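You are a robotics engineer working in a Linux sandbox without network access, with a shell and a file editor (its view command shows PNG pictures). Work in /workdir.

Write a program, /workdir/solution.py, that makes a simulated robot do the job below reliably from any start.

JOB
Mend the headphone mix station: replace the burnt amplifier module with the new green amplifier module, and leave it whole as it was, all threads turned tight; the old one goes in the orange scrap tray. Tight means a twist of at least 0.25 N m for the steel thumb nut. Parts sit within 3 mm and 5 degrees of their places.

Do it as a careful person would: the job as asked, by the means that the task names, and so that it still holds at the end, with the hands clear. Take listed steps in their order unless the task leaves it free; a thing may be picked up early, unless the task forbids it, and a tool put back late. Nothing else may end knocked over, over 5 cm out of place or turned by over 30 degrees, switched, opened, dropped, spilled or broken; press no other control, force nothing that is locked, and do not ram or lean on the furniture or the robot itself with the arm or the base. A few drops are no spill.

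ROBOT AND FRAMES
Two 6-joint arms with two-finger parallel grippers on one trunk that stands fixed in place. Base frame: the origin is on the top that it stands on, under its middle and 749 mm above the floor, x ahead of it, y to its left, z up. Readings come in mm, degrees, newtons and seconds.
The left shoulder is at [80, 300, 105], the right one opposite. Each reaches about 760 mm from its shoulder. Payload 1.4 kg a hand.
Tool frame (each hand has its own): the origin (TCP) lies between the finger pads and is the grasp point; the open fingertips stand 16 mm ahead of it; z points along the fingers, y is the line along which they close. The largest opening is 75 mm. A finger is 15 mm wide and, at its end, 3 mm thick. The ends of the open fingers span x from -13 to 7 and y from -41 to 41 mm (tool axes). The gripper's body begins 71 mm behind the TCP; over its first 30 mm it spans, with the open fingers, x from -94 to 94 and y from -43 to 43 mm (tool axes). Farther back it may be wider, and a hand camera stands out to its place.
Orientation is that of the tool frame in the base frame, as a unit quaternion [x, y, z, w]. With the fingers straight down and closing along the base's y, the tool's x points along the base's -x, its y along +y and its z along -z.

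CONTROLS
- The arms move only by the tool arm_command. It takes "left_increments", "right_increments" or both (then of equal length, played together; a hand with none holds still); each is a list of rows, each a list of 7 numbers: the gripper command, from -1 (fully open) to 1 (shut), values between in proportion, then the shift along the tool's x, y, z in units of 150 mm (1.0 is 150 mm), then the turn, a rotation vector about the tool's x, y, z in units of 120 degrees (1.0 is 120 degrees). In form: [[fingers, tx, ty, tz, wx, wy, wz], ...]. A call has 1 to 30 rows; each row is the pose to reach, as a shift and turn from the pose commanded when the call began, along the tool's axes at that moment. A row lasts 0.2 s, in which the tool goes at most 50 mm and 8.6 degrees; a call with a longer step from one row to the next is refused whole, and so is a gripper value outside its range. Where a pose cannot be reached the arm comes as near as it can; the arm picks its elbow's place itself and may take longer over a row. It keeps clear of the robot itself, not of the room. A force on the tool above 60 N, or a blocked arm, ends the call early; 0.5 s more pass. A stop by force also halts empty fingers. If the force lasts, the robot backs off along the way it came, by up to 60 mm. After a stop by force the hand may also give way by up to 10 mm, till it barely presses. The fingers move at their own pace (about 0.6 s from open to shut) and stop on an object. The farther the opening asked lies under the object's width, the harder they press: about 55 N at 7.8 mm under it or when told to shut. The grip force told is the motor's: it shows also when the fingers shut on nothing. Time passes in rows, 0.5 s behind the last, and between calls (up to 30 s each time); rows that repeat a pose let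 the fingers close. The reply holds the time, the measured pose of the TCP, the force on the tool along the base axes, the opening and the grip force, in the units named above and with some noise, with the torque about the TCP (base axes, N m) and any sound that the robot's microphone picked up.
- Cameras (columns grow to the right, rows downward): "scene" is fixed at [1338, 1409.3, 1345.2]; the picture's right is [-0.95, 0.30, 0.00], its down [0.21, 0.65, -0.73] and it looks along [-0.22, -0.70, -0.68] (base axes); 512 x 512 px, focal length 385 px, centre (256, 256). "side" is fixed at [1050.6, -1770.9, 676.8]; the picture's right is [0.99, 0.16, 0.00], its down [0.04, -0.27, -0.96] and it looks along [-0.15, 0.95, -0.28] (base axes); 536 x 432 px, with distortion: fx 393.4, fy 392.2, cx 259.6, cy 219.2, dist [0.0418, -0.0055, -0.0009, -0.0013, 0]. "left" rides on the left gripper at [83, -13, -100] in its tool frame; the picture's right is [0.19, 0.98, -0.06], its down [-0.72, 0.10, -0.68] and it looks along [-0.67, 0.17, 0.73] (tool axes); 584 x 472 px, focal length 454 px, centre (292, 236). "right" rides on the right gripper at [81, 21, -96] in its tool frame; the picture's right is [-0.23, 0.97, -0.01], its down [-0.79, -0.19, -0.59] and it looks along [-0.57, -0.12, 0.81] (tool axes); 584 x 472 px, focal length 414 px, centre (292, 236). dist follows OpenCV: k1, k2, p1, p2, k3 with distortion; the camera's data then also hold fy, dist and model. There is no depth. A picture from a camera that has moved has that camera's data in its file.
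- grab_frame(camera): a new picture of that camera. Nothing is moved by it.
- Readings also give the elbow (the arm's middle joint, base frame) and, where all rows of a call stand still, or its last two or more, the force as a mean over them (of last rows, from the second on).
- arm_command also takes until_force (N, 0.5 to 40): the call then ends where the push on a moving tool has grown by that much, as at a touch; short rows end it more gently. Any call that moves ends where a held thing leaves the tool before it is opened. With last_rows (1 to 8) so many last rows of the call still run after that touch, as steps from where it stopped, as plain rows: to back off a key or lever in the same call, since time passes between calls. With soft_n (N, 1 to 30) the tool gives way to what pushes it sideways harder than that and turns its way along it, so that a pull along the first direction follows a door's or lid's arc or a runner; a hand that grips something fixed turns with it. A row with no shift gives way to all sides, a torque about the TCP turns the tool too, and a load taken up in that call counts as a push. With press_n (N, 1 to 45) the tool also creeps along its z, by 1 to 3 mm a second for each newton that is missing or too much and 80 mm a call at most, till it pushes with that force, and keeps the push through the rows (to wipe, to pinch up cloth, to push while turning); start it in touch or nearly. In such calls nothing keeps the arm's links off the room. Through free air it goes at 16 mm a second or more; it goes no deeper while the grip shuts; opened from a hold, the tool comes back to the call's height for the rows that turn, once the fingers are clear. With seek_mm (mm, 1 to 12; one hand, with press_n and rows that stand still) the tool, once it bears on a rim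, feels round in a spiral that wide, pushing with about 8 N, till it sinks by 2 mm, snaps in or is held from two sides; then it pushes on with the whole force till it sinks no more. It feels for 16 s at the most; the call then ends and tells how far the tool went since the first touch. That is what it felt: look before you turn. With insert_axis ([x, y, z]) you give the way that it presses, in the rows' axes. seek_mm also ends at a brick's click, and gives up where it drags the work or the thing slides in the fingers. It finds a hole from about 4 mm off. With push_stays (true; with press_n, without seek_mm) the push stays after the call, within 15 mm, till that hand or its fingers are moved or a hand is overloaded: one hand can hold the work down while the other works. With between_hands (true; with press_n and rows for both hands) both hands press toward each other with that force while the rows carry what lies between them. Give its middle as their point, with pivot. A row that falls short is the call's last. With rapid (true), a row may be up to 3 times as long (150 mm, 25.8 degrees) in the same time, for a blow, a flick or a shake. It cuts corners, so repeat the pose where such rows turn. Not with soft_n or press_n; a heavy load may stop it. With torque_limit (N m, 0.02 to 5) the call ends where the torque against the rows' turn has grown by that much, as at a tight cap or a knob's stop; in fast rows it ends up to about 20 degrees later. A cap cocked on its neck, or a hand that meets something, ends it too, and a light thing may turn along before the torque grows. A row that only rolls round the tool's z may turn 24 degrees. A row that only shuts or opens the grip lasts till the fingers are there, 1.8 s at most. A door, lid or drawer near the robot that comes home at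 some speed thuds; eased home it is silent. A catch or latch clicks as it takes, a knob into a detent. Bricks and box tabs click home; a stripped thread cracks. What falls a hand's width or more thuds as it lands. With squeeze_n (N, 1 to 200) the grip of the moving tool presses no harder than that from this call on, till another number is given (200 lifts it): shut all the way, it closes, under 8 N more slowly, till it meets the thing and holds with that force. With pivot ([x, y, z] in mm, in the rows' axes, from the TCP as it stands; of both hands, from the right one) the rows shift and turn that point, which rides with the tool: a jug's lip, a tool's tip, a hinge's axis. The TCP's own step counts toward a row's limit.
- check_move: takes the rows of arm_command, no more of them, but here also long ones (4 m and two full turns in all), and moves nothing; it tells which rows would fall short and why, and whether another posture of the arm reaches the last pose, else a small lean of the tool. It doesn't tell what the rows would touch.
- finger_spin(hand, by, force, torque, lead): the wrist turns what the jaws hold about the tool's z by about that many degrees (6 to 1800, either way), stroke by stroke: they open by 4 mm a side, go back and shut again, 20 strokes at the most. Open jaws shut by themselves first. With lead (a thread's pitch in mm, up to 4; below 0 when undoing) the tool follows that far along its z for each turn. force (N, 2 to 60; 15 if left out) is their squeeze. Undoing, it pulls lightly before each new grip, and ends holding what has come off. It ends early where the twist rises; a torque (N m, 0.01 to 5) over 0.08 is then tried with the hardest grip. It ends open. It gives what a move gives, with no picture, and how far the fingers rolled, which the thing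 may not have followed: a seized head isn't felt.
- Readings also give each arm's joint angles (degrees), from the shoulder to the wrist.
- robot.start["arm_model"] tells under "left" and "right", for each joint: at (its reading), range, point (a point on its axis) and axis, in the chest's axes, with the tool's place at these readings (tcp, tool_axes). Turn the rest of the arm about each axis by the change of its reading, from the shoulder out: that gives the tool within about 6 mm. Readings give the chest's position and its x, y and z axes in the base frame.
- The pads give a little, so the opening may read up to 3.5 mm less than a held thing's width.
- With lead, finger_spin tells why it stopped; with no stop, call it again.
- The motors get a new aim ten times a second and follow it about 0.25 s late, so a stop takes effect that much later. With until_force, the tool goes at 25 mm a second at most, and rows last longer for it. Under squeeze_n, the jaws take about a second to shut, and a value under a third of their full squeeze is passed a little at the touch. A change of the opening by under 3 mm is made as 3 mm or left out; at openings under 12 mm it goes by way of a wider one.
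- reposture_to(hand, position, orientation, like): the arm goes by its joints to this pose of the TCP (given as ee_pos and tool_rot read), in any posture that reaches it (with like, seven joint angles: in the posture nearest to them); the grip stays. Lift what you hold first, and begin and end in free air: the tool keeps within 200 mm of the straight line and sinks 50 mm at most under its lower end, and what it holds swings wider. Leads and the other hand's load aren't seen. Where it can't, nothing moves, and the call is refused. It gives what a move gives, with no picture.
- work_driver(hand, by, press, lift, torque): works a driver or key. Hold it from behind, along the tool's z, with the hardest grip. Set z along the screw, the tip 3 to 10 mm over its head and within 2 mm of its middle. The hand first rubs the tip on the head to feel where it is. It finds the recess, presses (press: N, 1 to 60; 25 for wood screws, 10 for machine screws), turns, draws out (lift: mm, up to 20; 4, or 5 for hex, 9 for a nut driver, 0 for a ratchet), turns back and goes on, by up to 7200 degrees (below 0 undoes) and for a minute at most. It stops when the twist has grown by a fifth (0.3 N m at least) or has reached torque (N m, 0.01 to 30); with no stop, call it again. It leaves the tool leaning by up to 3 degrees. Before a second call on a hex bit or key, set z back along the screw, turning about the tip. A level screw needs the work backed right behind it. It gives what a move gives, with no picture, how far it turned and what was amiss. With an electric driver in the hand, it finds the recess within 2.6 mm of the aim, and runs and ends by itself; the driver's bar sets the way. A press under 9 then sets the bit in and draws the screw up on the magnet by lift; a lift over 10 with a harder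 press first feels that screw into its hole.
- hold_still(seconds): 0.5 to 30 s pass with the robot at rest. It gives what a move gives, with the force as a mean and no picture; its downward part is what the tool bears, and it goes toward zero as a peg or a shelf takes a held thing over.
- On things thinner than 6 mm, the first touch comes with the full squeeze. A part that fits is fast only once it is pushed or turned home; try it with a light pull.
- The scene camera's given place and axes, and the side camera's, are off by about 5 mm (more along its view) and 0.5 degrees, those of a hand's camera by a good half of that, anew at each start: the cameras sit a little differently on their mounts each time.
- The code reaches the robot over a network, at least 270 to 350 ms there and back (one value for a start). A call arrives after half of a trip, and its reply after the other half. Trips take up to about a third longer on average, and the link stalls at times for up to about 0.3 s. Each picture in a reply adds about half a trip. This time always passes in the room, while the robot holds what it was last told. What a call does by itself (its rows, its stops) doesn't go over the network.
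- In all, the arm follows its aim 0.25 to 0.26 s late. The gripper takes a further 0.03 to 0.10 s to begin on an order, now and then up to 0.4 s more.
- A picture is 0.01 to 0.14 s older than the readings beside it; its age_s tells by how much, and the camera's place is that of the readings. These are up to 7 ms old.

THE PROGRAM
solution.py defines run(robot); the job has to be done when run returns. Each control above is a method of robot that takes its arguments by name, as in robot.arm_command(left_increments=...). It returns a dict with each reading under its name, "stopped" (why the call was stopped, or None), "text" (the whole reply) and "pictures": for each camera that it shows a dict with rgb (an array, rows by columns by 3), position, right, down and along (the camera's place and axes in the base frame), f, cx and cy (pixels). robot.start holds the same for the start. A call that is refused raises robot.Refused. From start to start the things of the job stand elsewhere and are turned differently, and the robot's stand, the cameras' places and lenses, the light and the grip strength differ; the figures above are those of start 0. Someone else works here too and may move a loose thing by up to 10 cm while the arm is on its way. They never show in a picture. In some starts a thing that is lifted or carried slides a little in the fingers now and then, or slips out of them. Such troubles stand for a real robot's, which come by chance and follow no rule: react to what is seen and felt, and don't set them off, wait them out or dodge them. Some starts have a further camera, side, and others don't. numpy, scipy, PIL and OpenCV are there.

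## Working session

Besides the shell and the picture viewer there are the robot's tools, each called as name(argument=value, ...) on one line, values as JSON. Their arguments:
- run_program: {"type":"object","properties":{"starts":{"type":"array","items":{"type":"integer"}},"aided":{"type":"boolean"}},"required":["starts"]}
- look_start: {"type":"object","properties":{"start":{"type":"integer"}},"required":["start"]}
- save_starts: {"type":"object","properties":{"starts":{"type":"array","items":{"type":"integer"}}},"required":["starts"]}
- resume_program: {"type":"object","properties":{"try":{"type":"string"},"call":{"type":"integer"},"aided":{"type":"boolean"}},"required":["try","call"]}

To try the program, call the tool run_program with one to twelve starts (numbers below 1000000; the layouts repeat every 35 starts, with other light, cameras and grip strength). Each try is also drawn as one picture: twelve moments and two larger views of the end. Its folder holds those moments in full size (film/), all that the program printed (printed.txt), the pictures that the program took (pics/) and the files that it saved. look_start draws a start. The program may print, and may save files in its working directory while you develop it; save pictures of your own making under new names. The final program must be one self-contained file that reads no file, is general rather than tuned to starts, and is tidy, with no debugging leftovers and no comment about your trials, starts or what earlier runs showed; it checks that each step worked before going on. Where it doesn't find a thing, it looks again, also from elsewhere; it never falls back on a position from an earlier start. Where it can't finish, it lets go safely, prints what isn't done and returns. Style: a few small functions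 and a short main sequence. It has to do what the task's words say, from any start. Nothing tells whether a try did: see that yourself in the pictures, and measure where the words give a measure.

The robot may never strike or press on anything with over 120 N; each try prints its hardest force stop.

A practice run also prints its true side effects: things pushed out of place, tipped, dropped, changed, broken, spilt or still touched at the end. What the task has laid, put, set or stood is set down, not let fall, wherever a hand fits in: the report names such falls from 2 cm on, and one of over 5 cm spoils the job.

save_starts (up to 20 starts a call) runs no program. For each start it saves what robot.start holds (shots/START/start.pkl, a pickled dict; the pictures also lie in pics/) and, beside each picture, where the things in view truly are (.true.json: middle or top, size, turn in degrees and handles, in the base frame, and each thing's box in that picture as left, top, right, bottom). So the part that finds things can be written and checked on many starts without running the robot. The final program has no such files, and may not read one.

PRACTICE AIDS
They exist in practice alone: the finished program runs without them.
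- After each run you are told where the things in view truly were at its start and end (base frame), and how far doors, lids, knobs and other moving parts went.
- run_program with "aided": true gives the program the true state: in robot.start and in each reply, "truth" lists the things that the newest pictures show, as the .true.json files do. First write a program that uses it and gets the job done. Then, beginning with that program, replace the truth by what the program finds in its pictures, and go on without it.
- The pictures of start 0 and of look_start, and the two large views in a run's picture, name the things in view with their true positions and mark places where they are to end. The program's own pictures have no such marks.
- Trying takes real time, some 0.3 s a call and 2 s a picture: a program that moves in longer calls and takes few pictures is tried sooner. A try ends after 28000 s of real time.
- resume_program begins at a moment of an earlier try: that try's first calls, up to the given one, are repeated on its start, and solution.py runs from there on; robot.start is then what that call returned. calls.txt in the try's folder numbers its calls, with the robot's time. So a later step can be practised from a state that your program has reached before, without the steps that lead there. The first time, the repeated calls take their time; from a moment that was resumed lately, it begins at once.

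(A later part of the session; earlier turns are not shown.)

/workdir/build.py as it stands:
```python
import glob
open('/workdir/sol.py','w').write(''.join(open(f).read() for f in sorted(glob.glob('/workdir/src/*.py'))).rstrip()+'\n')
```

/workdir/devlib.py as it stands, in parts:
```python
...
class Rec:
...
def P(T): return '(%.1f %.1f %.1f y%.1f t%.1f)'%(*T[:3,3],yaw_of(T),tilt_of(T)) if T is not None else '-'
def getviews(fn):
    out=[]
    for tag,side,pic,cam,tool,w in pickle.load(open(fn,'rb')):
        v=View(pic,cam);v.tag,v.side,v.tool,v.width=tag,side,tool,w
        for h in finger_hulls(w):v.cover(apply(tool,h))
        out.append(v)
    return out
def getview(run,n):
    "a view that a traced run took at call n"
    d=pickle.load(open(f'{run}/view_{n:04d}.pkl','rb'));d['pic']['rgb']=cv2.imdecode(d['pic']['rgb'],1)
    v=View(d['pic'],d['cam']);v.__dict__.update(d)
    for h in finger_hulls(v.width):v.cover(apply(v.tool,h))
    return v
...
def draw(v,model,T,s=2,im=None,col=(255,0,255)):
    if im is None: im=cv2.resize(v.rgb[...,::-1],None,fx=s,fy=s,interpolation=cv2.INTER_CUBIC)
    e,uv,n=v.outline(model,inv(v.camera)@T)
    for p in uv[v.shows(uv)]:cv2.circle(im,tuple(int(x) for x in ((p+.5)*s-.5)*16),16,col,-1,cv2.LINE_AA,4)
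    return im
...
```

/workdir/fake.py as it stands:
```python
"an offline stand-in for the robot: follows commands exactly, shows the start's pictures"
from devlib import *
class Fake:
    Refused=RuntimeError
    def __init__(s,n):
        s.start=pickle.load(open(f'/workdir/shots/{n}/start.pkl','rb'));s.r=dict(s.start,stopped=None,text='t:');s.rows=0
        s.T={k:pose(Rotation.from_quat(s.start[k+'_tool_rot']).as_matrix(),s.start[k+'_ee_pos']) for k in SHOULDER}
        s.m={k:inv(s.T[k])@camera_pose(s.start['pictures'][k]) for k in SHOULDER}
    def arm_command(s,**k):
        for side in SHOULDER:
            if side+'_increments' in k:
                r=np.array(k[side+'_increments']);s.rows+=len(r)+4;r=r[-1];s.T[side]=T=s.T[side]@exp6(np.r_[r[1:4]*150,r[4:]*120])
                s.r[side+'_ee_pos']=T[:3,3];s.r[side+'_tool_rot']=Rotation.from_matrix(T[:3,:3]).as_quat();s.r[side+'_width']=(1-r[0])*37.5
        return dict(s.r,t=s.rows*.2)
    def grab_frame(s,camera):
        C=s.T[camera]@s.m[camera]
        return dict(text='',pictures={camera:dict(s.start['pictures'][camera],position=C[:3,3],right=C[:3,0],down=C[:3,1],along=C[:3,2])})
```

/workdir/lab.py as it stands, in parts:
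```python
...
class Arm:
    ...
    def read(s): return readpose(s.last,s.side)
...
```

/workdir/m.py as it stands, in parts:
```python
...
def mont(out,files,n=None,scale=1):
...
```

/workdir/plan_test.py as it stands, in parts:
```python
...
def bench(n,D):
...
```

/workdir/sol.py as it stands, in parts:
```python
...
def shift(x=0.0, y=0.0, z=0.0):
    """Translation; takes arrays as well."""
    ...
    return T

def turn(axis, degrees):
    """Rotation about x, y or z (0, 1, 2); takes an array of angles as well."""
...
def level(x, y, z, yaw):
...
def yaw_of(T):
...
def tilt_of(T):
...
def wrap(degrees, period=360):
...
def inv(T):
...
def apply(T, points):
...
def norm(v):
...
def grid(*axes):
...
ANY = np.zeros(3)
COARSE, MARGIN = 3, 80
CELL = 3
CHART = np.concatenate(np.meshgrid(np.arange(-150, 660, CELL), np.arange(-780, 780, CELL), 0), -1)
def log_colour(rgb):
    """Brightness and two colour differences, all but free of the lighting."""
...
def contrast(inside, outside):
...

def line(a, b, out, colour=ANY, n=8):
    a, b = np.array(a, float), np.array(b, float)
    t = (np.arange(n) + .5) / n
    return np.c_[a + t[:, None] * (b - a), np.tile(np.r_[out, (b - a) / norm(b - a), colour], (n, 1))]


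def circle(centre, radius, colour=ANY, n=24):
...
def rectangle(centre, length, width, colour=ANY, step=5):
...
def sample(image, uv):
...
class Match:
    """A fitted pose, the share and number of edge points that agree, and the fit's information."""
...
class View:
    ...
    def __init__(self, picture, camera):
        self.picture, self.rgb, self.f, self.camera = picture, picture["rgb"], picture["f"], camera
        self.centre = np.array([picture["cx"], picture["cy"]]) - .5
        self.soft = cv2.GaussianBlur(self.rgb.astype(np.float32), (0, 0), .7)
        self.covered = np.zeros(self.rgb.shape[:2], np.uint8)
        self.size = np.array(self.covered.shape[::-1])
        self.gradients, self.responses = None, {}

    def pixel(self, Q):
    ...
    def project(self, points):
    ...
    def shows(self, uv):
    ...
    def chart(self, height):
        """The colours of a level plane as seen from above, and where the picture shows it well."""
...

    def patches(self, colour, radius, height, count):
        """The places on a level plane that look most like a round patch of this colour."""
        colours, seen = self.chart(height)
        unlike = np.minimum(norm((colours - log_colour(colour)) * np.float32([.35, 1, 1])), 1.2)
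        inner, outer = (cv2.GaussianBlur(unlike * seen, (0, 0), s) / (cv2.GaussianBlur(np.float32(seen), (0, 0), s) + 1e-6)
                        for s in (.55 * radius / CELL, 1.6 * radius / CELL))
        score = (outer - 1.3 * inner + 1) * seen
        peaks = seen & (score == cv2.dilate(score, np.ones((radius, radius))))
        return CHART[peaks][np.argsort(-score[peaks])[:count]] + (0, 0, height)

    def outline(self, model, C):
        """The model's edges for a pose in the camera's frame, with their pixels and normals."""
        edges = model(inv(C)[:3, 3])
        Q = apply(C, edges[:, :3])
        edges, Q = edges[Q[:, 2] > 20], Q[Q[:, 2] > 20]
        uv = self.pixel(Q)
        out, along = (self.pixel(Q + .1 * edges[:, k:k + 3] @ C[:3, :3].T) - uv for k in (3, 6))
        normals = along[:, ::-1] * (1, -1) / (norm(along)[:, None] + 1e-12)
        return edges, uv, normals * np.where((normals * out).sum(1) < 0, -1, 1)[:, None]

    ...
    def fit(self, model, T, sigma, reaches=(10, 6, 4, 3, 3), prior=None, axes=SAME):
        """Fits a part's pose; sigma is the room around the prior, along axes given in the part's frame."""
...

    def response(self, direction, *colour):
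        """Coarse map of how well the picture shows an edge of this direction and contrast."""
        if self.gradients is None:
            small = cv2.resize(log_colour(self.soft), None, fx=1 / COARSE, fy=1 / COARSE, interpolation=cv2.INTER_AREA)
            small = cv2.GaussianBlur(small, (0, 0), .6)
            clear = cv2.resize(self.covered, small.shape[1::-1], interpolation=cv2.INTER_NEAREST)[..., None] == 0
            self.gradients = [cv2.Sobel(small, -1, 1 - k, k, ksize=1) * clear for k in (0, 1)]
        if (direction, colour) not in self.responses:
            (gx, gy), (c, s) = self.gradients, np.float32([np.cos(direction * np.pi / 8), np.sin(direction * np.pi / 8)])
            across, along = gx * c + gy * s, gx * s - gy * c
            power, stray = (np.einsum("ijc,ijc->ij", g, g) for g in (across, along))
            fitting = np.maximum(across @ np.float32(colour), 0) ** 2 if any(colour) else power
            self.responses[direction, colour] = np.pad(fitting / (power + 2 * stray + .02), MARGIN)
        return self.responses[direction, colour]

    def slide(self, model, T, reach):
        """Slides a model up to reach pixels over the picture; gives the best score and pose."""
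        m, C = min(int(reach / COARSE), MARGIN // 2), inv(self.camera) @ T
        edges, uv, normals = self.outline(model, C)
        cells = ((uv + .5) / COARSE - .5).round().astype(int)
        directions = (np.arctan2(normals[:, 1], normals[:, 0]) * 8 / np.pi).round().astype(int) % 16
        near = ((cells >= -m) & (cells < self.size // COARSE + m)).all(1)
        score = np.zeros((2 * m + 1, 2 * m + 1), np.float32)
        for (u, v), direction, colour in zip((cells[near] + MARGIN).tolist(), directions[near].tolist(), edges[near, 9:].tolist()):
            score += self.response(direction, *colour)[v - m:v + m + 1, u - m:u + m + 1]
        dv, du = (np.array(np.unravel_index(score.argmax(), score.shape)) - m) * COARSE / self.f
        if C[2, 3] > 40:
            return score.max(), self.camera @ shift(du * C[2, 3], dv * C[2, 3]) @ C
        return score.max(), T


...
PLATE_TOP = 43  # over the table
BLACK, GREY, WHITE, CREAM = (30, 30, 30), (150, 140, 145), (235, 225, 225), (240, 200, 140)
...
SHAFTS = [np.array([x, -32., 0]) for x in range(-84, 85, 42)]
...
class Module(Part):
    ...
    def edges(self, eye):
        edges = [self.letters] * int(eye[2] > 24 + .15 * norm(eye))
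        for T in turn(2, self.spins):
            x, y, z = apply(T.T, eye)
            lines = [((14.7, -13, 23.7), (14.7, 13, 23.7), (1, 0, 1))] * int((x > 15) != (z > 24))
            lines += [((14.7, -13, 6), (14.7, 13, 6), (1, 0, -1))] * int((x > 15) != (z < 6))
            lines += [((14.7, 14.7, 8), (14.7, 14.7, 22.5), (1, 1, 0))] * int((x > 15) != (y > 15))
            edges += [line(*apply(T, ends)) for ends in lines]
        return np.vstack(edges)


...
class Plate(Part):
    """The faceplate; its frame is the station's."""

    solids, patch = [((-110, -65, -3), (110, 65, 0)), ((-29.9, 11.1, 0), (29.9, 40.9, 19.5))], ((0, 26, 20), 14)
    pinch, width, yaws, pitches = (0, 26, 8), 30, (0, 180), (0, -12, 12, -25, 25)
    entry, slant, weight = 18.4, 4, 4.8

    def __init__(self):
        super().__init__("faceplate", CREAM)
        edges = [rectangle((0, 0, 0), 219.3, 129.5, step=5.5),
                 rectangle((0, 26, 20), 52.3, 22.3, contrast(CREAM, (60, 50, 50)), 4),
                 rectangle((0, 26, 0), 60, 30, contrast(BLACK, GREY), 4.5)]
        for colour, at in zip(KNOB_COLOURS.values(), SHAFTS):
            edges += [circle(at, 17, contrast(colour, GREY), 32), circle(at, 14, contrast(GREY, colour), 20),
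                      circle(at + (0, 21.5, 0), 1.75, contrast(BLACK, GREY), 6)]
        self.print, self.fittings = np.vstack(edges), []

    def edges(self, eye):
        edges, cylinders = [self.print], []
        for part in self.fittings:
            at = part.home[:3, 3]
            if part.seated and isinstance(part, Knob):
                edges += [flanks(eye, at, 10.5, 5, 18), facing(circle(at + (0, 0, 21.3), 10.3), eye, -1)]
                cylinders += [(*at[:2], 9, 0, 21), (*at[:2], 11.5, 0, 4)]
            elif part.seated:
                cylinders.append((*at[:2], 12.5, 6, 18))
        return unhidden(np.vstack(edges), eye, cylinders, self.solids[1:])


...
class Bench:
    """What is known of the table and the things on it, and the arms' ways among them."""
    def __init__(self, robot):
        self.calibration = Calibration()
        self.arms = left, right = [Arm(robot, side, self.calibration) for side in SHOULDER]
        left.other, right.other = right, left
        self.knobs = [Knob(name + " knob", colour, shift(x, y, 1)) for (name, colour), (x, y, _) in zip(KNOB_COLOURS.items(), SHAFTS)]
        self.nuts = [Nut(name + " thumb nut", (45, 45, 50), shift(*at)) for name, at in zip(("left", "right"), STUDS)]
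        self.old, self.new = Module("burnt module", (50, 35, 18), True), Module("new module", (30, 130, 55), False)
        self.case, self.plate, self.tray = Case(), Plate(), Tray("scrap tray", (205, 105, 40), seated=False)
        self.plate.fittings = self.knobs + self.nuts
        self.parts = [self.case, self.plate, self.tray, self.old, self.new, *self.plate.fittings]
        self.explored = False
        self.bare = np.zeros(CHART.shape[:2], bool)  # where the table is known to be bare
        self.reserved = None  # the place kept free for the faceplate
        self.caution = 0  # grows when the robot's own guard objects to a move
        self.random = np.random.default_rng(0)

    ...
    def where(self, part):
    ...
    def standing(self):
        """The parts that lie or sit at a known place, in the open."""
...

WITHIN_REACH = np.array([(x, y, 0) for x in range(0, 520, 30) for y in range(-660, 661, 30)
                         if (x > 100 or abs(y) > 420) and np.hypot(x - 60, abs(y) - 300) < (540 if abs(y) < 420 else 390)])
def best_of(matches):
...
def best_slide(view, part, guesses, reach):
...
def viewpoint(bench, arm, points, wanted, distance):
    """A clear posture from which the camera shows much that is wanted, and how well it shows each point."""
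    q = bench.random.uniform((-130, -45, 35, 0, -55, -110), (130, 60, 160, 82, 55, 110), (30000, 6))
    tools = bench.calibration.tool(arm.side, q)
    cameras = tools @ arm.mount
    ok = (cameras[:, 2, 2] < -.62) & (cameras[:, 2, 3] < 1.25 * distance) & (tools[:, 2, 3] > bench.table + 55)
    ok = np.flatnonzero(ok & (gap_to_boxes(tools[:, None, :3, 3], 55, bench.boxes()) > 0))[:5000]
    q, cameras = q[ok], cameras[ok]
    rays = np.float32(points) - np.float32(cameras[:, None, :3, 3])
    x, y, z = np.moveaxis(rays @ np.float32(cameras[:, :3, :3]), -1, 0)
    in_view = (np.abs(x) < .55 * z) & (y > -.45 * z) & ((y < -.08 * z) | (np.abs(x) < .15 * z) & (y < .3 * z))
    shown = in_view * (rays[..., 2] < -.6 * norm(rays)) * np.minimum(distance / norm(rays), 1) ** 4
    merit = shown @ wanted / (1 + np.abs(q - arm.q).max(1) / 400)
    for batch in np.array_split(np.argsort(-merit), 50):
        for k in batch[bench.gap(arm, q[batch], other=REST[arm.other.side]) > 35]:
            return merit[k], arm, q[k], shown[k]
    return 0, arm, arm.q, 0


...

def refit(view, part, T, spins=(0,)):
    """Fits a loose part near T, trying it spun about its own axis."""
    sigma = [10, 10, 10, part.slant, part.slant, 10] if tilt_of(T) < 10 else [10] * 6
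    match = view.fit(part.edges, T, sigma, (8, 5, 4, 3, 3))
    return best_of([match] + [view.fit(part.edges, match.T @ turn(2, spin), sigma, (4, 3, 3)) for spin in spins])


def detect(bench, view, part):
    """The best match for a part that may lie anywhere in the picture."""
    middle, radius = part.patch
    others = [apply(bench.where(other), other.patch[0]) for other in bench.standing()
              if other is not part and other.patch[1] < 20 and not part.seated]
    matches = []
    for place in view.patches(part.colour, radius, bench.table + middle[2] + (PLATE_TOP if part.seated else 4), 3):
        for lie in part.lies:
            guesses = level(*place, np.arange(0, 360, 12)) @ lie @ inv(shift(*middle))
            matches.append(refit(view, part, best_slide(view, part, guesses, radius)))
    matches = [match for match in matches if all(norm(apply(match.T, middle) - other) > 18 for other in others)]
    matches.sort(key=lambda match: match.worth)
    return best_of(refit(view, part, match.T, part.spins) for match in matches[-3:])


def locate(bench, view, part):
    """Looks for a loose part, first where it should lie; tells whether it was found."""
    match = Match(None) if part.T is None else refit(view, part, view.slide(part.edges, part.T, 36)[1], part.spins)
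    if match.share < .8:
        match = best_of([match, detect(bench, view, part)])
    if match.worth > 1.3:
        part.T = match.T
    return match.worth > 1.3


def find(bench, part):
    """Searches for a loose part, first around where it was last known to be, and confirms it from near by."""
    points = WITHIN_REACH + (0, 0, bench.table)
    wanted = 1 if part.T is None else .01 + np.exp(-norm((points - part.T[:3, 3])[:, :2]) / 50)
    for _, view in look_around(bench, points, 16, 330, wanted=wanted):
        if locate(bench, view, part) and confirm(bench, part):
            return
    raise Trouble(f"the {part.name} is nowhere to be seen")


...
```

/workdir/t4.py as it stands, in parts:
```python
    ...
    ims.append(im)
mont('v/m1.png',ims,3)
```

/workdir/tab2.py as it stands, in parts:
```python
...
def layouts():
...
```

```bash
cd /workdir && free -m; cat /sys/fs/cgroup/memory.events 2>/dev/null; ls runs/036_start1 runs/036_start5; cat runs/036_start4/log.txt | cut -c1-150; cat > lv.py <<'E'
"montage of a traced run's views: lv.py run [calls...]"
from devlib import *
from m import mont
import glob
run='runs/'+sys.argv[1];ns=[int(x) for x in sys.argv[2:]] or sorted(int(f[-8:-4]) for f in glob.glob(run+'/view_*.pkl'))
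ims=[]
for n in ns:
    v=getview(run,n);im=v.rgb[...,::-1].copy();cv2.putText(im,f'{n} {v.side}',(5,28),0,1,(0,255,255),2);ims.append(im)
k=1 if len(ims)<2 else 2 if len(ims)<5 else 3 if len(ims)<10 else 4 if len(ims)<17 else 6
mont('v/m1.png',ims,k,min(1,2.6/k))
E
python lv.py 036_start5
```

```text
               total        used        free      shared  buff/cache   available
Mem:            3984         347        3609          13         246        3637
Swap:              0           0           0
runs/036_start1:
log.txt
pics
printed.txt
solution.py
view_0001.pkl
view_0002.pkl
view_0005.pkl
view_0008.pkl
view_0010.pkl
view_0013.pkl
view_0016.pkl
view_0019.pkl

runs/036_start5:
calls.txt
ck_survey.pkl
film
film.png
log.txt
pics
printed.txt
solution.py
view_0001.pkl
view_0002.pkl
view_0005.pkl
view_0008.pkl
view_0011.pkl
view_0013.pkl
view_0015.pkl
view_0018.pkl
view_0021.pkl
view_0023.pkl
view_0026.pkl
view_0030.pkl
view_0033.pkl
view_0036.pkl
view_0038.pkl
view_0040.pkl
view_0042.pkl
view_0045.pkl
view_0047.pkl
view_0049.pkl
view_0053.pkl
view_0056.pkl
view_0059.pkl
view_0063.pkl
view_0066.pkl
view_0069.pkl
0 t0 > survey 
 5 detect   faceplate = M0.92/387 (316.5 -36.5 28.0 y88.9 t3.0)  
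 30 find_camera left       = M0.90/88 (0.8 0.0 1.4 y-0.0 t0.0) M0.91/89 (0.8 0.0 1.5 y-0.0 t0.0) M0.83/81 (0.8 0.0 1.6 y-0.0 t0.0) M0.91/89 (0.8 0.0 1
 30 find_camera right       = M0.86/83 (-4.6 -1.5 1.7 y-0.0 t0.0) M0.93/89 (-4.5 -1.5 1.6 y-0.0 t0.0) M0.92/88 (-4.5 -1.5 1.7 y-0.0 t0.0) M0.93/89 (-4
 34 sight left 0.92/471 [  6.15 -15.99   7.25   1.65  -1.69   0.67] moved [ -0.81 -22.07   1.02]
 38 sight right 0.83/452 [-5.68 15.31 -4.23  1.93  0.96 -3.69] moved [-5.64 10.15 -1.73]
 41 sight left 0.95/299 [-4.39  8.25 -2.71  1.88 -0.16 -0.21] moved [-3.79 -2.69 -0.41]
 43 sight left 0.90/360 [ 1.23 -0.34 -1.62  0.04 -0.07  0.3 ] moved [-0.52 -0.71  0.02]
 45 sight left 0.86/314 [ 2.88  1.03 -1.56  0.43 -0.12 -0.  ] moved [2.2  0.73 0.16]
 48 sight right 0.90/366 [ 1.09 -0.29  2.96 -0.68 -1.26 -0.16] moved [-0.36 -0.86  0.18]
 50 sight right 0.87/333 [-1.59 -0.34 -2.44  0.81 -0.01 -0.3 ] moved [-1.58  0.68 -0.09]
 52 sight right 0.83/337 [ 1.51  0.55  1.74 -0.34 -0.43  0.17] moved [-0.82  0.19 -0.01]
 52 detect   scrap tray = M0.00/0 (372.6 411.3 7.6 y119.8 t0.0)  
 52 detect   scrap tray = M1.00/44 (249.9 220.7 -8.2 y-1.3 t1.2)  
 52 detect   scrap tray = M0.91/116 (241.6 220.0 -18.1 y-1.0 t3.1)  
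 52 detect   scrap tray = M0.00/0 (223.1 -254.5 -11.4 y134.2 t0.5)  
 52 detect   scrap tray = M0.39/37 (372.7 668.9 -25.1 y81.9 t0.9)  
 52 detect   scrap tray = M0.72/21 (210.8 194.1 -31.5 y14.0 t6.8)  
 52 detect   scrap tray = M0.44/52 (588.0 -256.4 20.1 y47.5 t4.8)  
 52 detect   scrap tray = M0.87/141 (245.7 218.5 -4.5 y178.4 t0.8)  
 52 detect   scrap tray = M0.41/61 (629.6 11.1 6.0 y32.3 t4.0)  
 52 detect   scrap tray = M0.25/26 (-42.3 -757.0 -13.4 y55.7 t1.4)  
 52 detect   scrap tray = M0.40/55 (655.3 -137.0 -0.4 y81.1 t1.8)  
 52 detect   scrap tray = M0.86/113 (246.0 222.2 -5.9 y-1.6 t1.0)  
 52 detect   scrap tray = M0.29/8 (25.8 -371.4 -14.3 y0.8 t0.2)  
  55 detect   scrap tray = M0.87/94 (241.5 219.9 -3.9 y178.3 t1.0)  
 55 locate   scrap tray = True (241.5 219.9 -3.9 y178.3 t1.0) 
 55 detect   new module = M0.00/0 (383.2 322.3 10.5 y96.1 t40.0)  
 55 detect   new module = M0.67/32 (384.1 -60.2 31.3 y-8.1 t155.4)  
 55 detect   new module = M0.76/73 (372.8 170.9 -27.6 y96.2 t4.0)  
 55 detect   new module = M0.58/28 (396.0 -524.7 43.8 y108.1 t162.2)  
 55 detect   new module = M0.50/15 (17.6 644.6 47.2 y-22.6 t172.3)  
 55 detect   new module = M0.58/28 (385.5 -67.7 34.8 y-48.7 t155.3)  
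 55 detect   new module = M0.78/21 (659.9 -403.6 34.7 y126.8 t178.5)  
 55 detect   new module = M0.61/22 (332.5 162.2 -8.3 y105.5 t52.5)  
 55 detect   new module = M1.00/48 (370.3 161.6 34.3 y-107.3 t177.7)  
 55 detect   new module = M0.00/0 (194.0 -416.5 1.3 y-26.9 t39.5)  
 55 detect   new module = M0.71/34 (384.6 -35.8 32.3 y-43.0 t176.8)  
 55 detect   new module = M0.38/36 (215.8 466.4 12.4 y-74.7 t75.4)  
 55 detect   new module = M0.83/34 (547.5 -729.5 30.6 y18.9 t177.5)  
 57 locate   new module = True (367.0 166.7 24.2 y104.9 t179.0) 
```

View /workdir/v/m1.png

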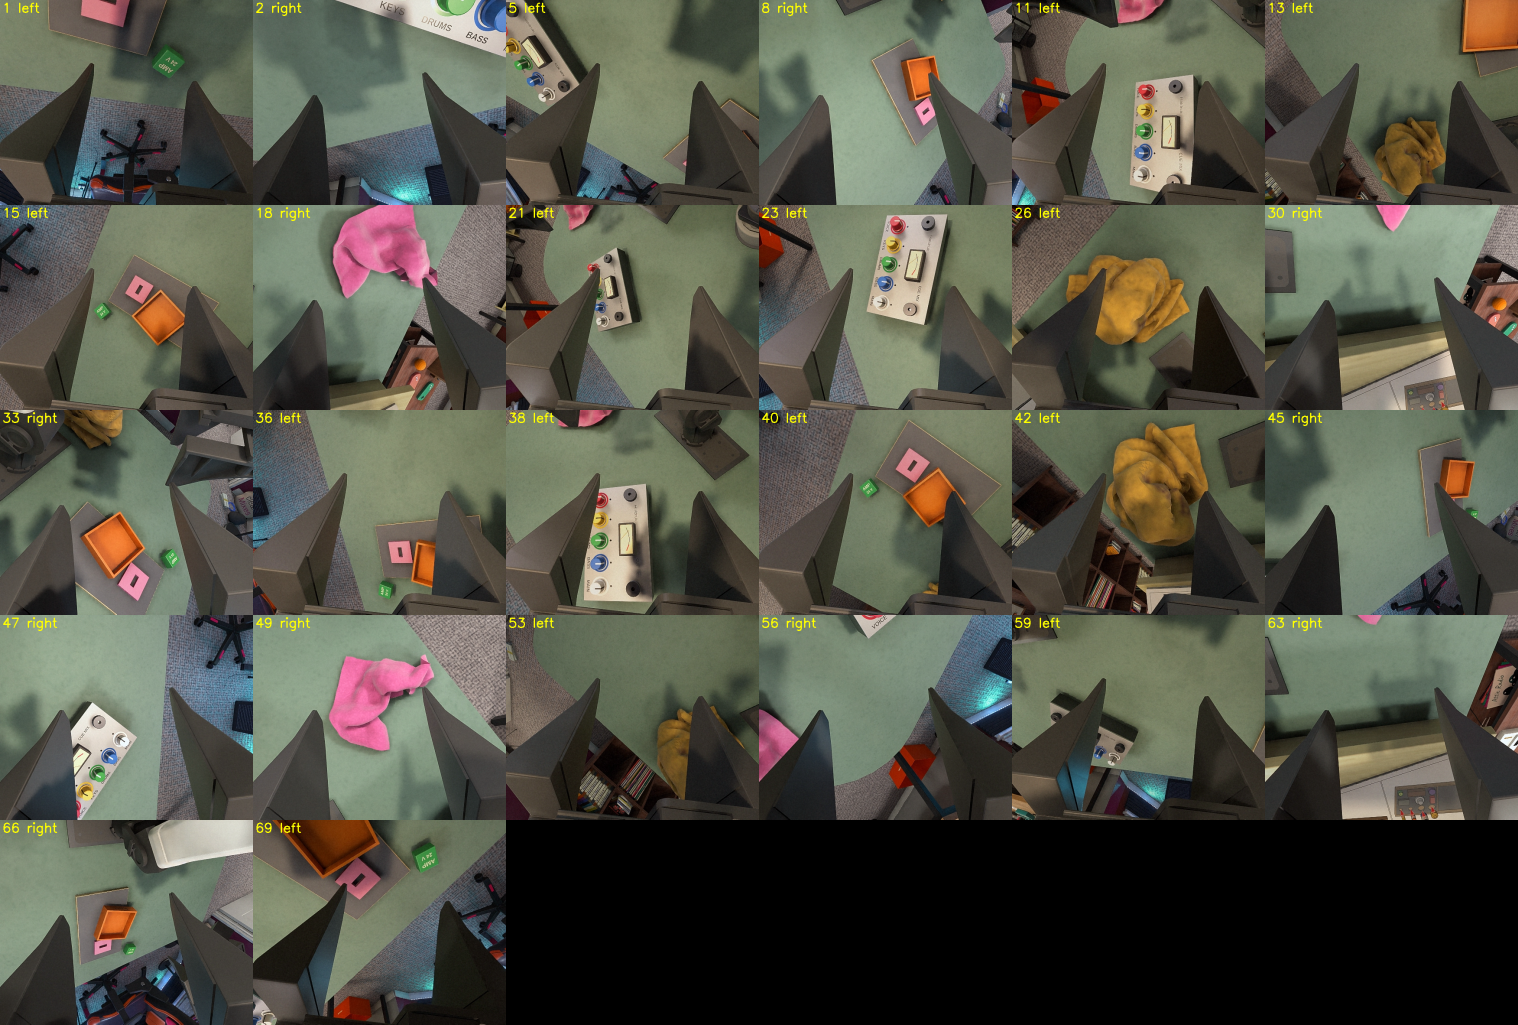

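```bash
cd /workdir && tail -n 5 runs/036_start15/log.txt runs/036_start9/log.txt | cut -c1-130; python - <<'E'
from devlib import *
from m import mont
import glob
ims=[]
for st,c in((15,(462,218,15)),(9,(37,-467,13)),(4,(362,171,6))):
    run=f'runs/036_start{st}';k=0
    for n in sorted(int(f[-8:-4]) for f in glob.glob(run+'/view_*.pkl'))[::-1]:
        v=getview(run,n);uv=v.project(np.array(c,float))
        if v.shows(uv) and k<4:
            k+=1;im=cv2.getRectSubPix(v.rgb[...,::-1].copy(),(150,150),tuple(uv));im=cv2.resize(im,None,fx=2.4,fy=2.4,interpolation=cv2.INTER_CUBIC)
            cv2.putText(im,f'{st}:{n} d{norm(v.camera[:3,3]-c):.0f}',(5,18),0,.6,(0,255,255),1);ims.append(im)
mont('v/m1.png',ims,4)
E
```

```text
==> runs/036_start15/log.txt <==
 51 detect   new module = M0.00/0 (341.0 -362.3 2.6 y144.0 t40.0)  
 51 detect   new module = M0.60/29 (236.0 -113.9 11.9 y11.2 t85.7)  
 51 detect   new module = M0.00/0 (341.2 49.8 18.0 y-115.1 t89.2)  
 51 detect   new module = M0.45/14 (-26.9 411.9 7.2 y124.4 t62.3)  
 53 locate   new module = True (459.7 209.7 27.0 y-12.7 t175.3) 

==> runs/036_start9/log.txt <==
 57 detect   new module = M0.00/0 (396.9 240.9 6.8 y168.3 t40.7)  
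 57 detect   new module = M0.00/0 (306.3 -547.9 3.3 y13.0 t20.1)  
 57 detect   new module = M0.98/47 (36.9 -470.6 34.8 y63.3 t170.9)  
  59 detect   new module = M0.91/87 (37.0 -470.3 9.3 y88.3 t21.4)  
 59 locate   new module = True (37.0 -470.3 9.3 y88.3 t21.4) 
```

View /workdir/v/m1.png

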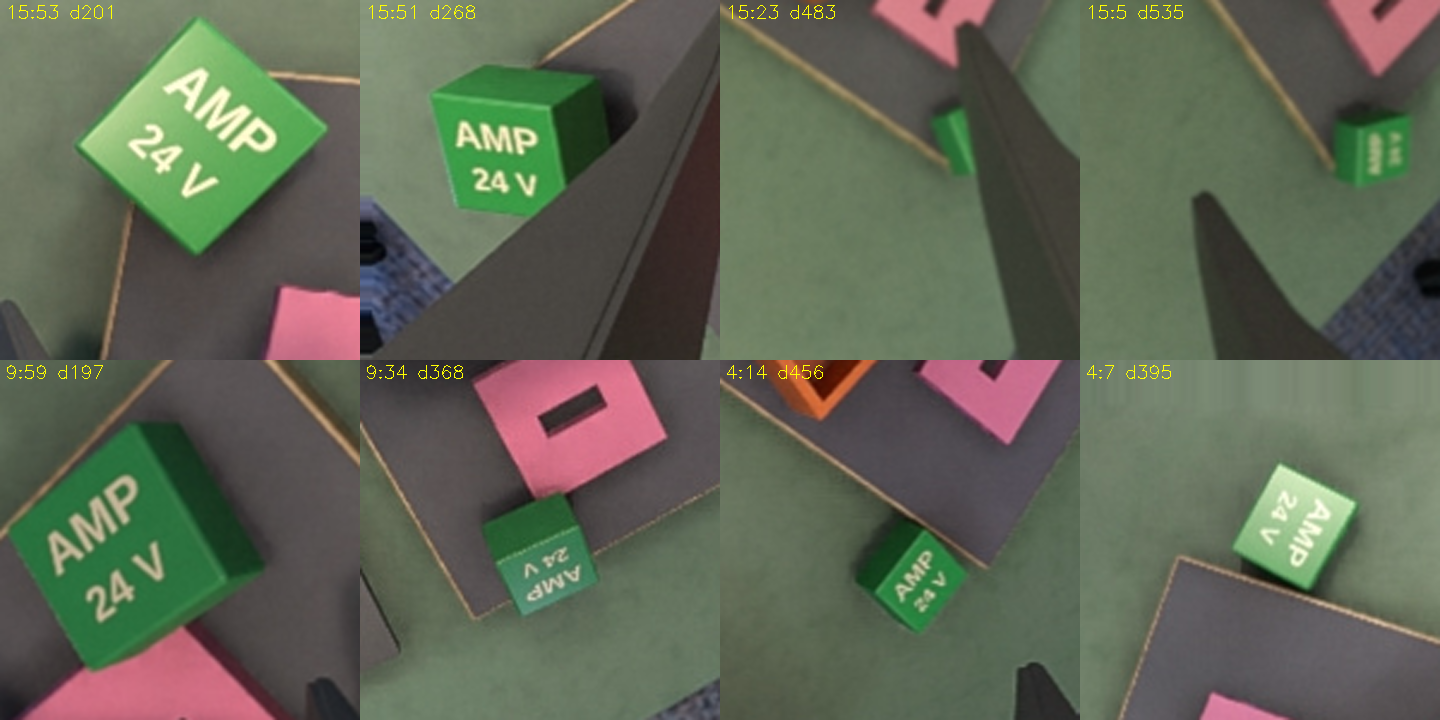

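```bash
cd /workdir && python tab2.py | cut -d'|' -f1-4; python - <<'E'
from devlib import *
from m import mont
V=getviews('v/views_modout.pkl')
mont('v/m1.png',[v.rgb[...,::-1].copy() for v in V[2:]],2)
E
```

```text
0 | S 244,-215,20 y85 | M 336,318,12 y138 | T 218,227,11 y-89 
1 | S 301,-195,21 y-93 | M 22,-535,7 y157 t40 | T 206,-527,12 y15 
2 | S 261,-26,28 y89 | M 408,167,11 y72 | T 218,222,19 y174 
3 | S 295,-134,23 y121 | M 396,252,15 y-133 | T 256,215,14 y105 
4 | S 327,-43,23 y89 | M 362,171,6 y97 | T 237,220,14 y180 
5 | S 339,-200,26 y58 | M 424,338,9 y-111 | T 295,280,17 y-109 
6 | S 236,-84,22 y125 | M 381,285,14 y14 | T 227,240,13 y89 
7 | S 234,-207,25 y-100 | M 98,-580,8 y-177 | T 215,-442,16 y56 
8 | S 289,-7,23 y113 | M 432,220,15 y58 | T 274,225,14 y12 
9 | S 279,-213,22 y-74 | M 37,-467,13 y89 t21 | T 172,-488,13 y-87 
10 | S 222,-127,23 y-61 | M 140,-596,15 y-54 | T 219,-557,14 y93 
11 | S 301,-166,22 y-136 | M 107,-544,14 y-74 t21 | T 175,-571,13 y90 
12 | S 353,22,25 y75 | M 456,228,8 y-144 t21 | T 277,242,16 y82 
13 | S 169,25,22 y93 | M - | T 255,286,13 y17 
15 | S 218,-105,23 y54 | M 462,218,15 y140 | T 324,285,14 y178 
16 | S 373,98,23 y97 | M 421,309,15 y63 | T 285,385,14 y95 
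17 | S 339,34,22 y44 | M 384,312,14 y-95 | T 248,278,13 y168 
18 | S 322,-180,20 y78 | M 288,340,3 y163 t21 | T 198,199,11 y-33 
19 | S 203,-107,27 y92 | M 337,286,19 y16 | T 210,237,18 y101 
20 | S 279,-217,20 y-53 | M 81,-523,11 y-140 t21 | T 156,-486,11 y109 
21 | S 220,16,23 y70 | M 352,240,15 y-105 | T 215,257,14 y-18 
22 | S 345,-164,20 y49 | M 479,233,12 y-128 | T 360,211,11 y-35 
23 | S 247,-193,27 y-103 | M 53,-606,10 y91 t21 | T 268,-525,18 y159 
24 | S 291,-98,27 y-22 | M 38,-502,19 y128 | T 165,-577,18 y-77 
25 | S 192,-7,28 y101 | M 419,303,11 y-13 | T 307,224,19 y160 
26 | S 343,-46,27 y23 | M 394,331,19 y-6 | T 279,329,18 y87 
27 | S 339,-16,21 y88 | M 452,258,4 y91 | T 276,342,12 y172 
28 | S 240,-113,24 y26 | M 354,258,18 y-89 | T 273,270,15 y10 
29 | S 213,-89,28 y-179 | M 326,299,20 y137 | T 252,254,19 y-87 
30 | S 207,-13,27 y21 | M 382,188,19 y-79 | T 227,233,18 y127 
31 | S 316,-1,29 y132 | M 349,314,21 y178 | T 287,245,20 y102 
32 | S 263,-39,27 y20 | M 381,265,19 y-9 | T 272,239,18 y-57 
33 | S 201,-33,28 y-147 | M 97,-494,21 y22 t5 | T 248,-474,19 y94 
34 | S 324,-1,22 y84 | M 300,256,14 y116 | T 223,211,13 y-169 
35 | S 244,-215,20 y85 | M 336,318,12 y138 | T 218,227,11 y-89 
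36 | S 301,-195,21 y-93 | M 14,-528,7 y-22 t90 | T 206,-527,12 y15 
49 | S 403,-17,21 y55 | M 423,359,13 y-134 t21 | T 270,219,12 y-142 
```

View /workdir/v/m1.png

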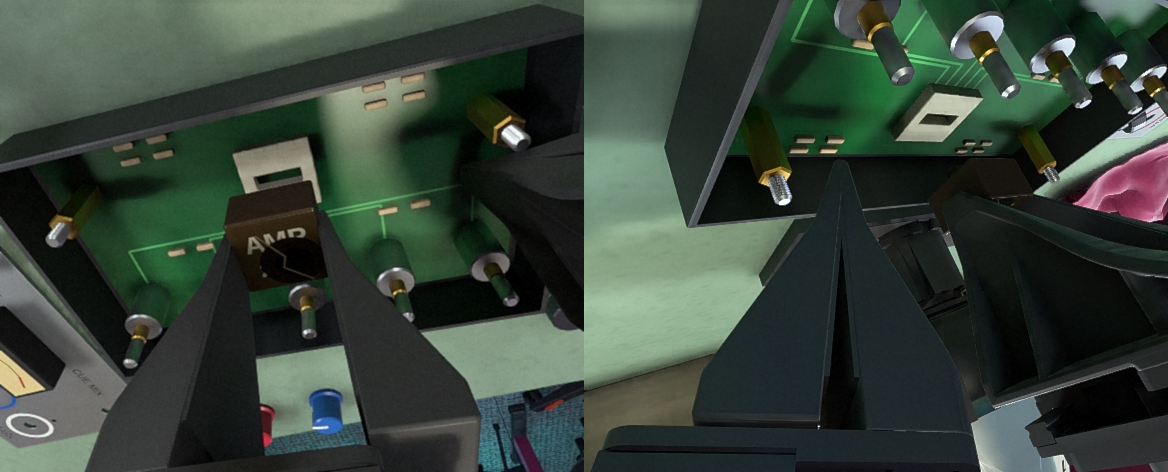

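```bash
cd /workdir && cat > ed.py <<'E'
"small editing helpers"
def sub(f,old,new,n=1):
    f='/workdir/src/'+[x for x in __import__('os').listdir('/workdir/src') if x.startswith(f)][0]
    s=open(f).read();assert old in s,old[:60];assert n!=1 or s.count(old)==1,('many',old[:60]);open(f,'w').write(s.replace(old,new))
def between(f,a,b,new):
    f='/workdir/src/'+[x for x in __import__('os').listdir('/workdir/src') if x.startswith(f)][0]
    s=open(f).read();i=s.index(a);j=s.index(b,i+1) if b else len(s);open(f,'w').write(s[:i]+new+s[j:])
E
python - <<'E'
from ed import *
between('b','    def patches(','    def outline','''    def patches(self, colour, radius, height, count, region=True):
        """The places on a level plane that look most like a round patch of this colour."""
        colours, seen = self.chart(height)
        blurred = cv2.GaussianBlur(np.dstack([colours * seen[..., None], seen]), (0, 0), .45 * radius / CELL)
        colours = blurred[..., :3] / (blurred[..., 3:] + 1e-6)
        around = [np.where(np.roll(seen, step, (0, 1)), norm(colours - np.roll(colours, step, (0, 1))), .3)
                  for step in circle(ANY, 2 * radius / CELL, n=8)[:, :2].round().astype(int)]
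        score = np.tanh(2 * np.sort(around, 0)[:4].mean(0)) * likeness(colours, colour) * seen * region
        peaks = (score > .02) & (score == cv2.dilate(score, np.ones((radius, radius))))
        return CHART[peaks][np.argsort(-score[peaks])[:count]] + (0, 0, height)

    def colour_at(self, points):
        uv = self.project(points)
        uv = uv[self.shows(uv)]
        return np.median(log_colour(sample(self.soft, uv[None])[0]), 0) if len(uv) else ANY

''')
sub('b','def line(a','''def likeness(colours, rgb):
    """From 0 to 1, how much these logarithmic colours resemble a paint."""
    paint = log_colour(rgb)
    return np.exp(-(norm((colours - paint) * np.float32([.25, 1, 1])) / (.35 + .35 * norm(paint[1:]))) ** 2)


def line(a''')
sub('b',"        self.gradients, self.responses = None, {}\n","")
between('b','    def response(','    def slide','''    @functools.lru_cache(1)
    def gradients(self):
        small = cv2.resize(log_colour(self.soft), None, fx=1 / COARSE, fy=1 / COARSE, interpolation=cv2.INTER_AREA)
        clear = cv2.resize(self.covered, small.shape[1::-1], interpolation=cv2.INTER_NEAREST)[..., None] == 0
        return [cv2.Sobel(cv2.GaussianBlur(small, (0, 0), .6), -1, 1 - k, k, ksize=1) * clear for k in (0, 1)]

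    @functools.lru_cache(256)
    def response(self, direction, *colour):
        """Coarse map of how well, from 0 to 60, the picture shows an edge of this direction and contrast."""
        (gx, gy), (c, s) = self.gradients(), np.float32([np.cos(direction * np.pi / 8), np.sin(direction * np.pi / 8)])
        across, along = gx * c + gy * s, gx * s - gy * c
        power, stray = (np.einsum("ijc,ijc->ij", g, g) for g in (across, along))
        fitting = np.maximum(across @ np.float32(colour), 0) ** 2 if any(colour) else power
        return np.pad(np.uint8(60 * fitting / (power + 2 * stray + .02)), MARGIN)

''')
sub('b',"2 * m + 1), np.float32)","2 * m + 1), np.uint16)")
sub('c',"((-29.9, 11.1, 0), (29.9, 40.9, 19.5))], ((0, 26, 20), 14)","((-29.9, 11.1, 0), (29.9, 40.9, 19.5))], (SHAFTS[3] + (0, 0, 4), 17)")
sub('c','super().__init__("faceplate", CREAM)','super().__init__("faceplate", (70, 100, 165))')
sub('c','''        for T in turn(2, self.spins):
            x, y, z''','''        edges += [rectangle((0, 0, 0), 18, 4, step=1.5)] * int(eye[2] < 0)
        for T in turn(2, self.spins):
            x, y, z''')
sub('g',"range(0, 520, 30) for y in range(-660, 661, 30)","range(0, 520, 40) for y in range(-660, 661, 40)")
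sub('g',"> 0))[:5000]","> 0))[:3000]")
between('g','def refit','def find(bench','''def refit(view, part, T, spins=(0,)):
    """Fits a loose part near T, trying it spun about its own axis; a small part has to show its colour, too."""
    sigma = [10, 10, 10, part.slant, part.slant, 10] if tilt_of(T) < 10 else [10] * 6
    match = view.fit(part.edges, T, sigma, (8, 5, 4, 3, 3))
    match = best_of([match] + [view.fit(part.edges, match.T @ turn(2, spin), sigma, (4, 3, 3)) for spin in spins])
    middle, radius = part.patch
    colour = view.colour_at(apply(match.T, middle + grid(*[(-.45, 0, .45)] * 3).T * radius))
    return match if len(part.corners) > 16 or part.weight or likeness(colour, part.colour) > .3 else Match(T)


def detect(bench, view, part, region=True):
    """The best match for a part that may lie anywhere in a region of the chart."""
    middle, radius = part.patch
    others = [apply(bench.where(other), other.patch[0]) for other in bench.standing()
              if other is not part and other in bench.small and part in bench.small]
    matches = []
    for place in view.patches(part.colour, radius, bench.table + middle[2] + (PLATE_TOP if part.seated else 4), 4, region):
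        for lie in part.lies:
            guesses = level(*place, np.arange(0, 360, 10)) @ lie @ inv(shift(*middle))
            reach = .8 * radius * view.f / norm(place - view.camera[:3, 3]) + 6
            matches.append(refit(view, part, best_slide(view, part, guesses, reach)))
    matches = [match for match in matches if all(norm(apply(match.T, middle) - other) > 18 for other in others)]
    matches.sort(key=lambda match: match.worth)
    return best_of(refit(view, part, match.T, part.spins) for match in matches[-4:])


def locate(bench, view, part):
    """Looks for a loose part, first where it should lie; tells whether it was found."""
    match = Match(None) if part.T is None else refit(view, part, view.slide(part.edges, part.T, 36)[1], part.spins)
    if match.share < .8 or tilt_of(match.T) > 30:
        match = best_of([match, detect(bench, view, part, bench.top)])
    if match.worth > 1.3:
        part.T = match.T
    return match.worth > 1.3


''')
sub('f',"        self.parts = [self.case, self.plate, self.tray, self.old, self.new, *self.plate.fittings]","        self.small = [self.old, self.new, *self.plate.fittings]\n        self.parts = [self.case, self.plate, self.tray, *self.small]")
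sub('f',"        self.bare = np.zeros(CHART.shape[:2], bool)  # where the table is known to be bare","        self.top, self.bare = np.zeros((2, *CHART.shape[:2]), bool)  # where the table is, and where it is bare")
E
python build.py; cat > t5.py <<'E'
from fake import *
from tab2 import layouts
import glob,resource
L=layouts()
for st in(1,2,3,4,5,7,9,15):
    run=f'runs/036_start{st}';b=Bench(Rec(Fake(0)));D=L[st]
    for p,name,mid in((b.plate,'mix station faceplate',(0,0,8)),(b.tray,'orange scrap tray',(0,0,11)),(b.new,'green amplifier module',(0,0,12))):
        out=[];bad=[];t=time.time();ns=sorted(int(f[-8:-4]) for f in glob.glob(run+'/view_*.pkl'))[-22:]
        for n in ns:
            v=getview(run,n);c=np.array(D[name]['centre']);m=detect(b,v,p);vis=v.shows(v.project(c))
            ok=m.T is not None and norm(apply(m.T,mid)-c)<50
            if ok:out.append('%d:%.1f'%(n,m.worth)+('t%.0f'%tilt_of(m.T) if tilt_of(m.T)>8 else '')+('y!' if p is not b.tray and abs(wrap(yaw_of(m.T)-D[name]['yaw']))>15 else ''))
            else:
                bad.append(m.worth)
                if vis:out.append(f'{n}:MISS')
        print(st,p.name,*out,'| false %.1f'%max(bad),'cpu %.1f'%((time.time()-t)/len(ns)))
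print(resource.getrusage(0).ru_maxrss/1e3)
E
python t5.py
```

```text
1 faceplate 8:6.6 | false -0.9 cpu 0.6
1 scrap tray 13:2.9 | false 0.4 cpu 0.3
1 new module 13:1.6t77y! | false 2.5 cpu 0.7
2 faceplate 6:8.2 20:5.3 24:MISS 27:4.1 | false -0.3 cpu 0.6
2 scrap tray 6:2.0 12:3.8 20:2.0 27:6.0 | false 0.8 cpu 0.3
2 new module 1:3.1 6:3.0t173y! 20:3.0t171y! 27:2.8t177y! | false 1.5 cpu 0.7
3 faceplate 5:8.1 8:MISS 20:8.3 26:6.9 36:8.6 39:8.4 42:8.1 | false -0.7 cpu 0.6
3 scrap tray 5:6.1 12:5.7 23:3.3 33:-0.5 | false 1.4 cpu 0.2
3 new module 1:3.8t8 5:2.2t58y! 12:3.3t168y! 23:3.4t176 | false 2.6 cpu 0.7
4 faceplate 5:8.2 14:7.8 22:6.9 25:8.7 34:9.2 38:6.6 41:7.7 43:7.4 45:6.4 48:7.6 50:6.7 52:MISS | false -0.4 cpu 0.6
4 scrap tray 5:3.2 7:4.0 12:4.6 25:1.3t9 28:5.1 55:0.7t10 | false 0.4 cpu 0.2
4 new module 7:MISS 12:1.8t100y! 14:3.4t169y! 48:1.0t56y! 50:1.8y! 55:-0.0t21y! 57:1.4t179y! | false 1.5 cpu 0.7
5 faceplate 11:MISS 21:MISS 23:MISS 38:-2.0t8 47:7.7 59:MISS | false 0.1 cpu 0.7
5 scrap tray 13:3.6 15:4.0 33:4.7 40:2.5 45:3.3 66:3.9 69:3.5 | false 0.2 cpu 0.3
5 new module 15:2.9t89y! 33:3.8t172y! 40:4.2t88y! 45:2.3t165 66:3.5t178y! 69:3.7 | false 1.9 cpu 0.7
7 faceplate 5:MISS 7:7.0 20:7.2 26:4.9 32:MISS 35:7.0 38:6.6 40:MISS | false -0.4 cpu 0.7
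7 scrap tray 7:MISS 12:3.0 26:3.9 28:3.4 32:3.5 | false 1.5 cpu 0.3
7 new module 12:3.8t176y! 28:3.0t178y! | false 1.6 cpu 0.7
9 faceplate 8:6.1 10:8.2 27:4.1 38:7.9 41:6.5 44:4.5 46:6.4 48:7.7 51:6.6 53:7.2 55:3.7 | false -0.9 cpu 0.6
9 scrap tray 8:2.4 15:4.4 27:2.8 34:5.6 57:1.8 59:3.2 | false -0.0 cpu 0.3
9 new module 34:3.4t179y! 59:3.8t21 | false 2.1 cpu 0.7
15 faceplate 5:MISS 12:9.0 21:5.0 28:8.4 30:7.1 33:8.4 36:7.9 38:7.3 43:5.2 45:7.3 47:6.6 | false -0.0 cpu 0.6
15 scrap tray 5:MISS 10:4.4 23:4.3 51:4.3 | false 2.1 cpu 0.2
15 new module 5:MISS 23:MISS 51:2.8 53:MISS | false 2.6 cpu 0.7
212.92
```

```bash
cd /workdir && cat > t6.py <<'E'
from fake import *
from m import mont
b=Bench(Rec(Fake(0)));ims=[]
for st,n,p in((5,23,b.plate),(5,11,b.plate),(4,52,b.plate),(4,57,b.new),(15,53,b.new),(4,7,b.new)):
    v=getview(f'runs/036_start{st}',n);m=detect(b,v,p);im=draw(v,p.edges,m.T,1)
    for k,x in enumerate(v.patches(p.colour,p.patch[1],b.table+p.patch[0][2]+(43 if p.seated else 4),4)):cv2.putText(im,str(k),tuple(v.project(x).astype(int)),0,.8,(0,255,255),2)
    ims.append(im);print(m.share,m.count,P(m.T))
mont('v/m1.png',ims,3,.9)
E
python t6.py
```

```text
0.14626865671641792 49 (520.5 -76.2 42.0 y56.4 t6.3)
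0.1474820143884892 41 (219.7 -207.7 66.4 y148.8 t4.9)
0.3303030303030303 109 (388.2 -43.4 42.8 y22.5 t1.5)
0.7931034482758621 23 (363.0 173.4 30.7 y-25.8 t178.7)
0.0 0 (520.7 259.7 1.5 y-170.0 t21.0)
0.0 0 (286.0 313.2 -1.0 y10.0 t21.0)
```

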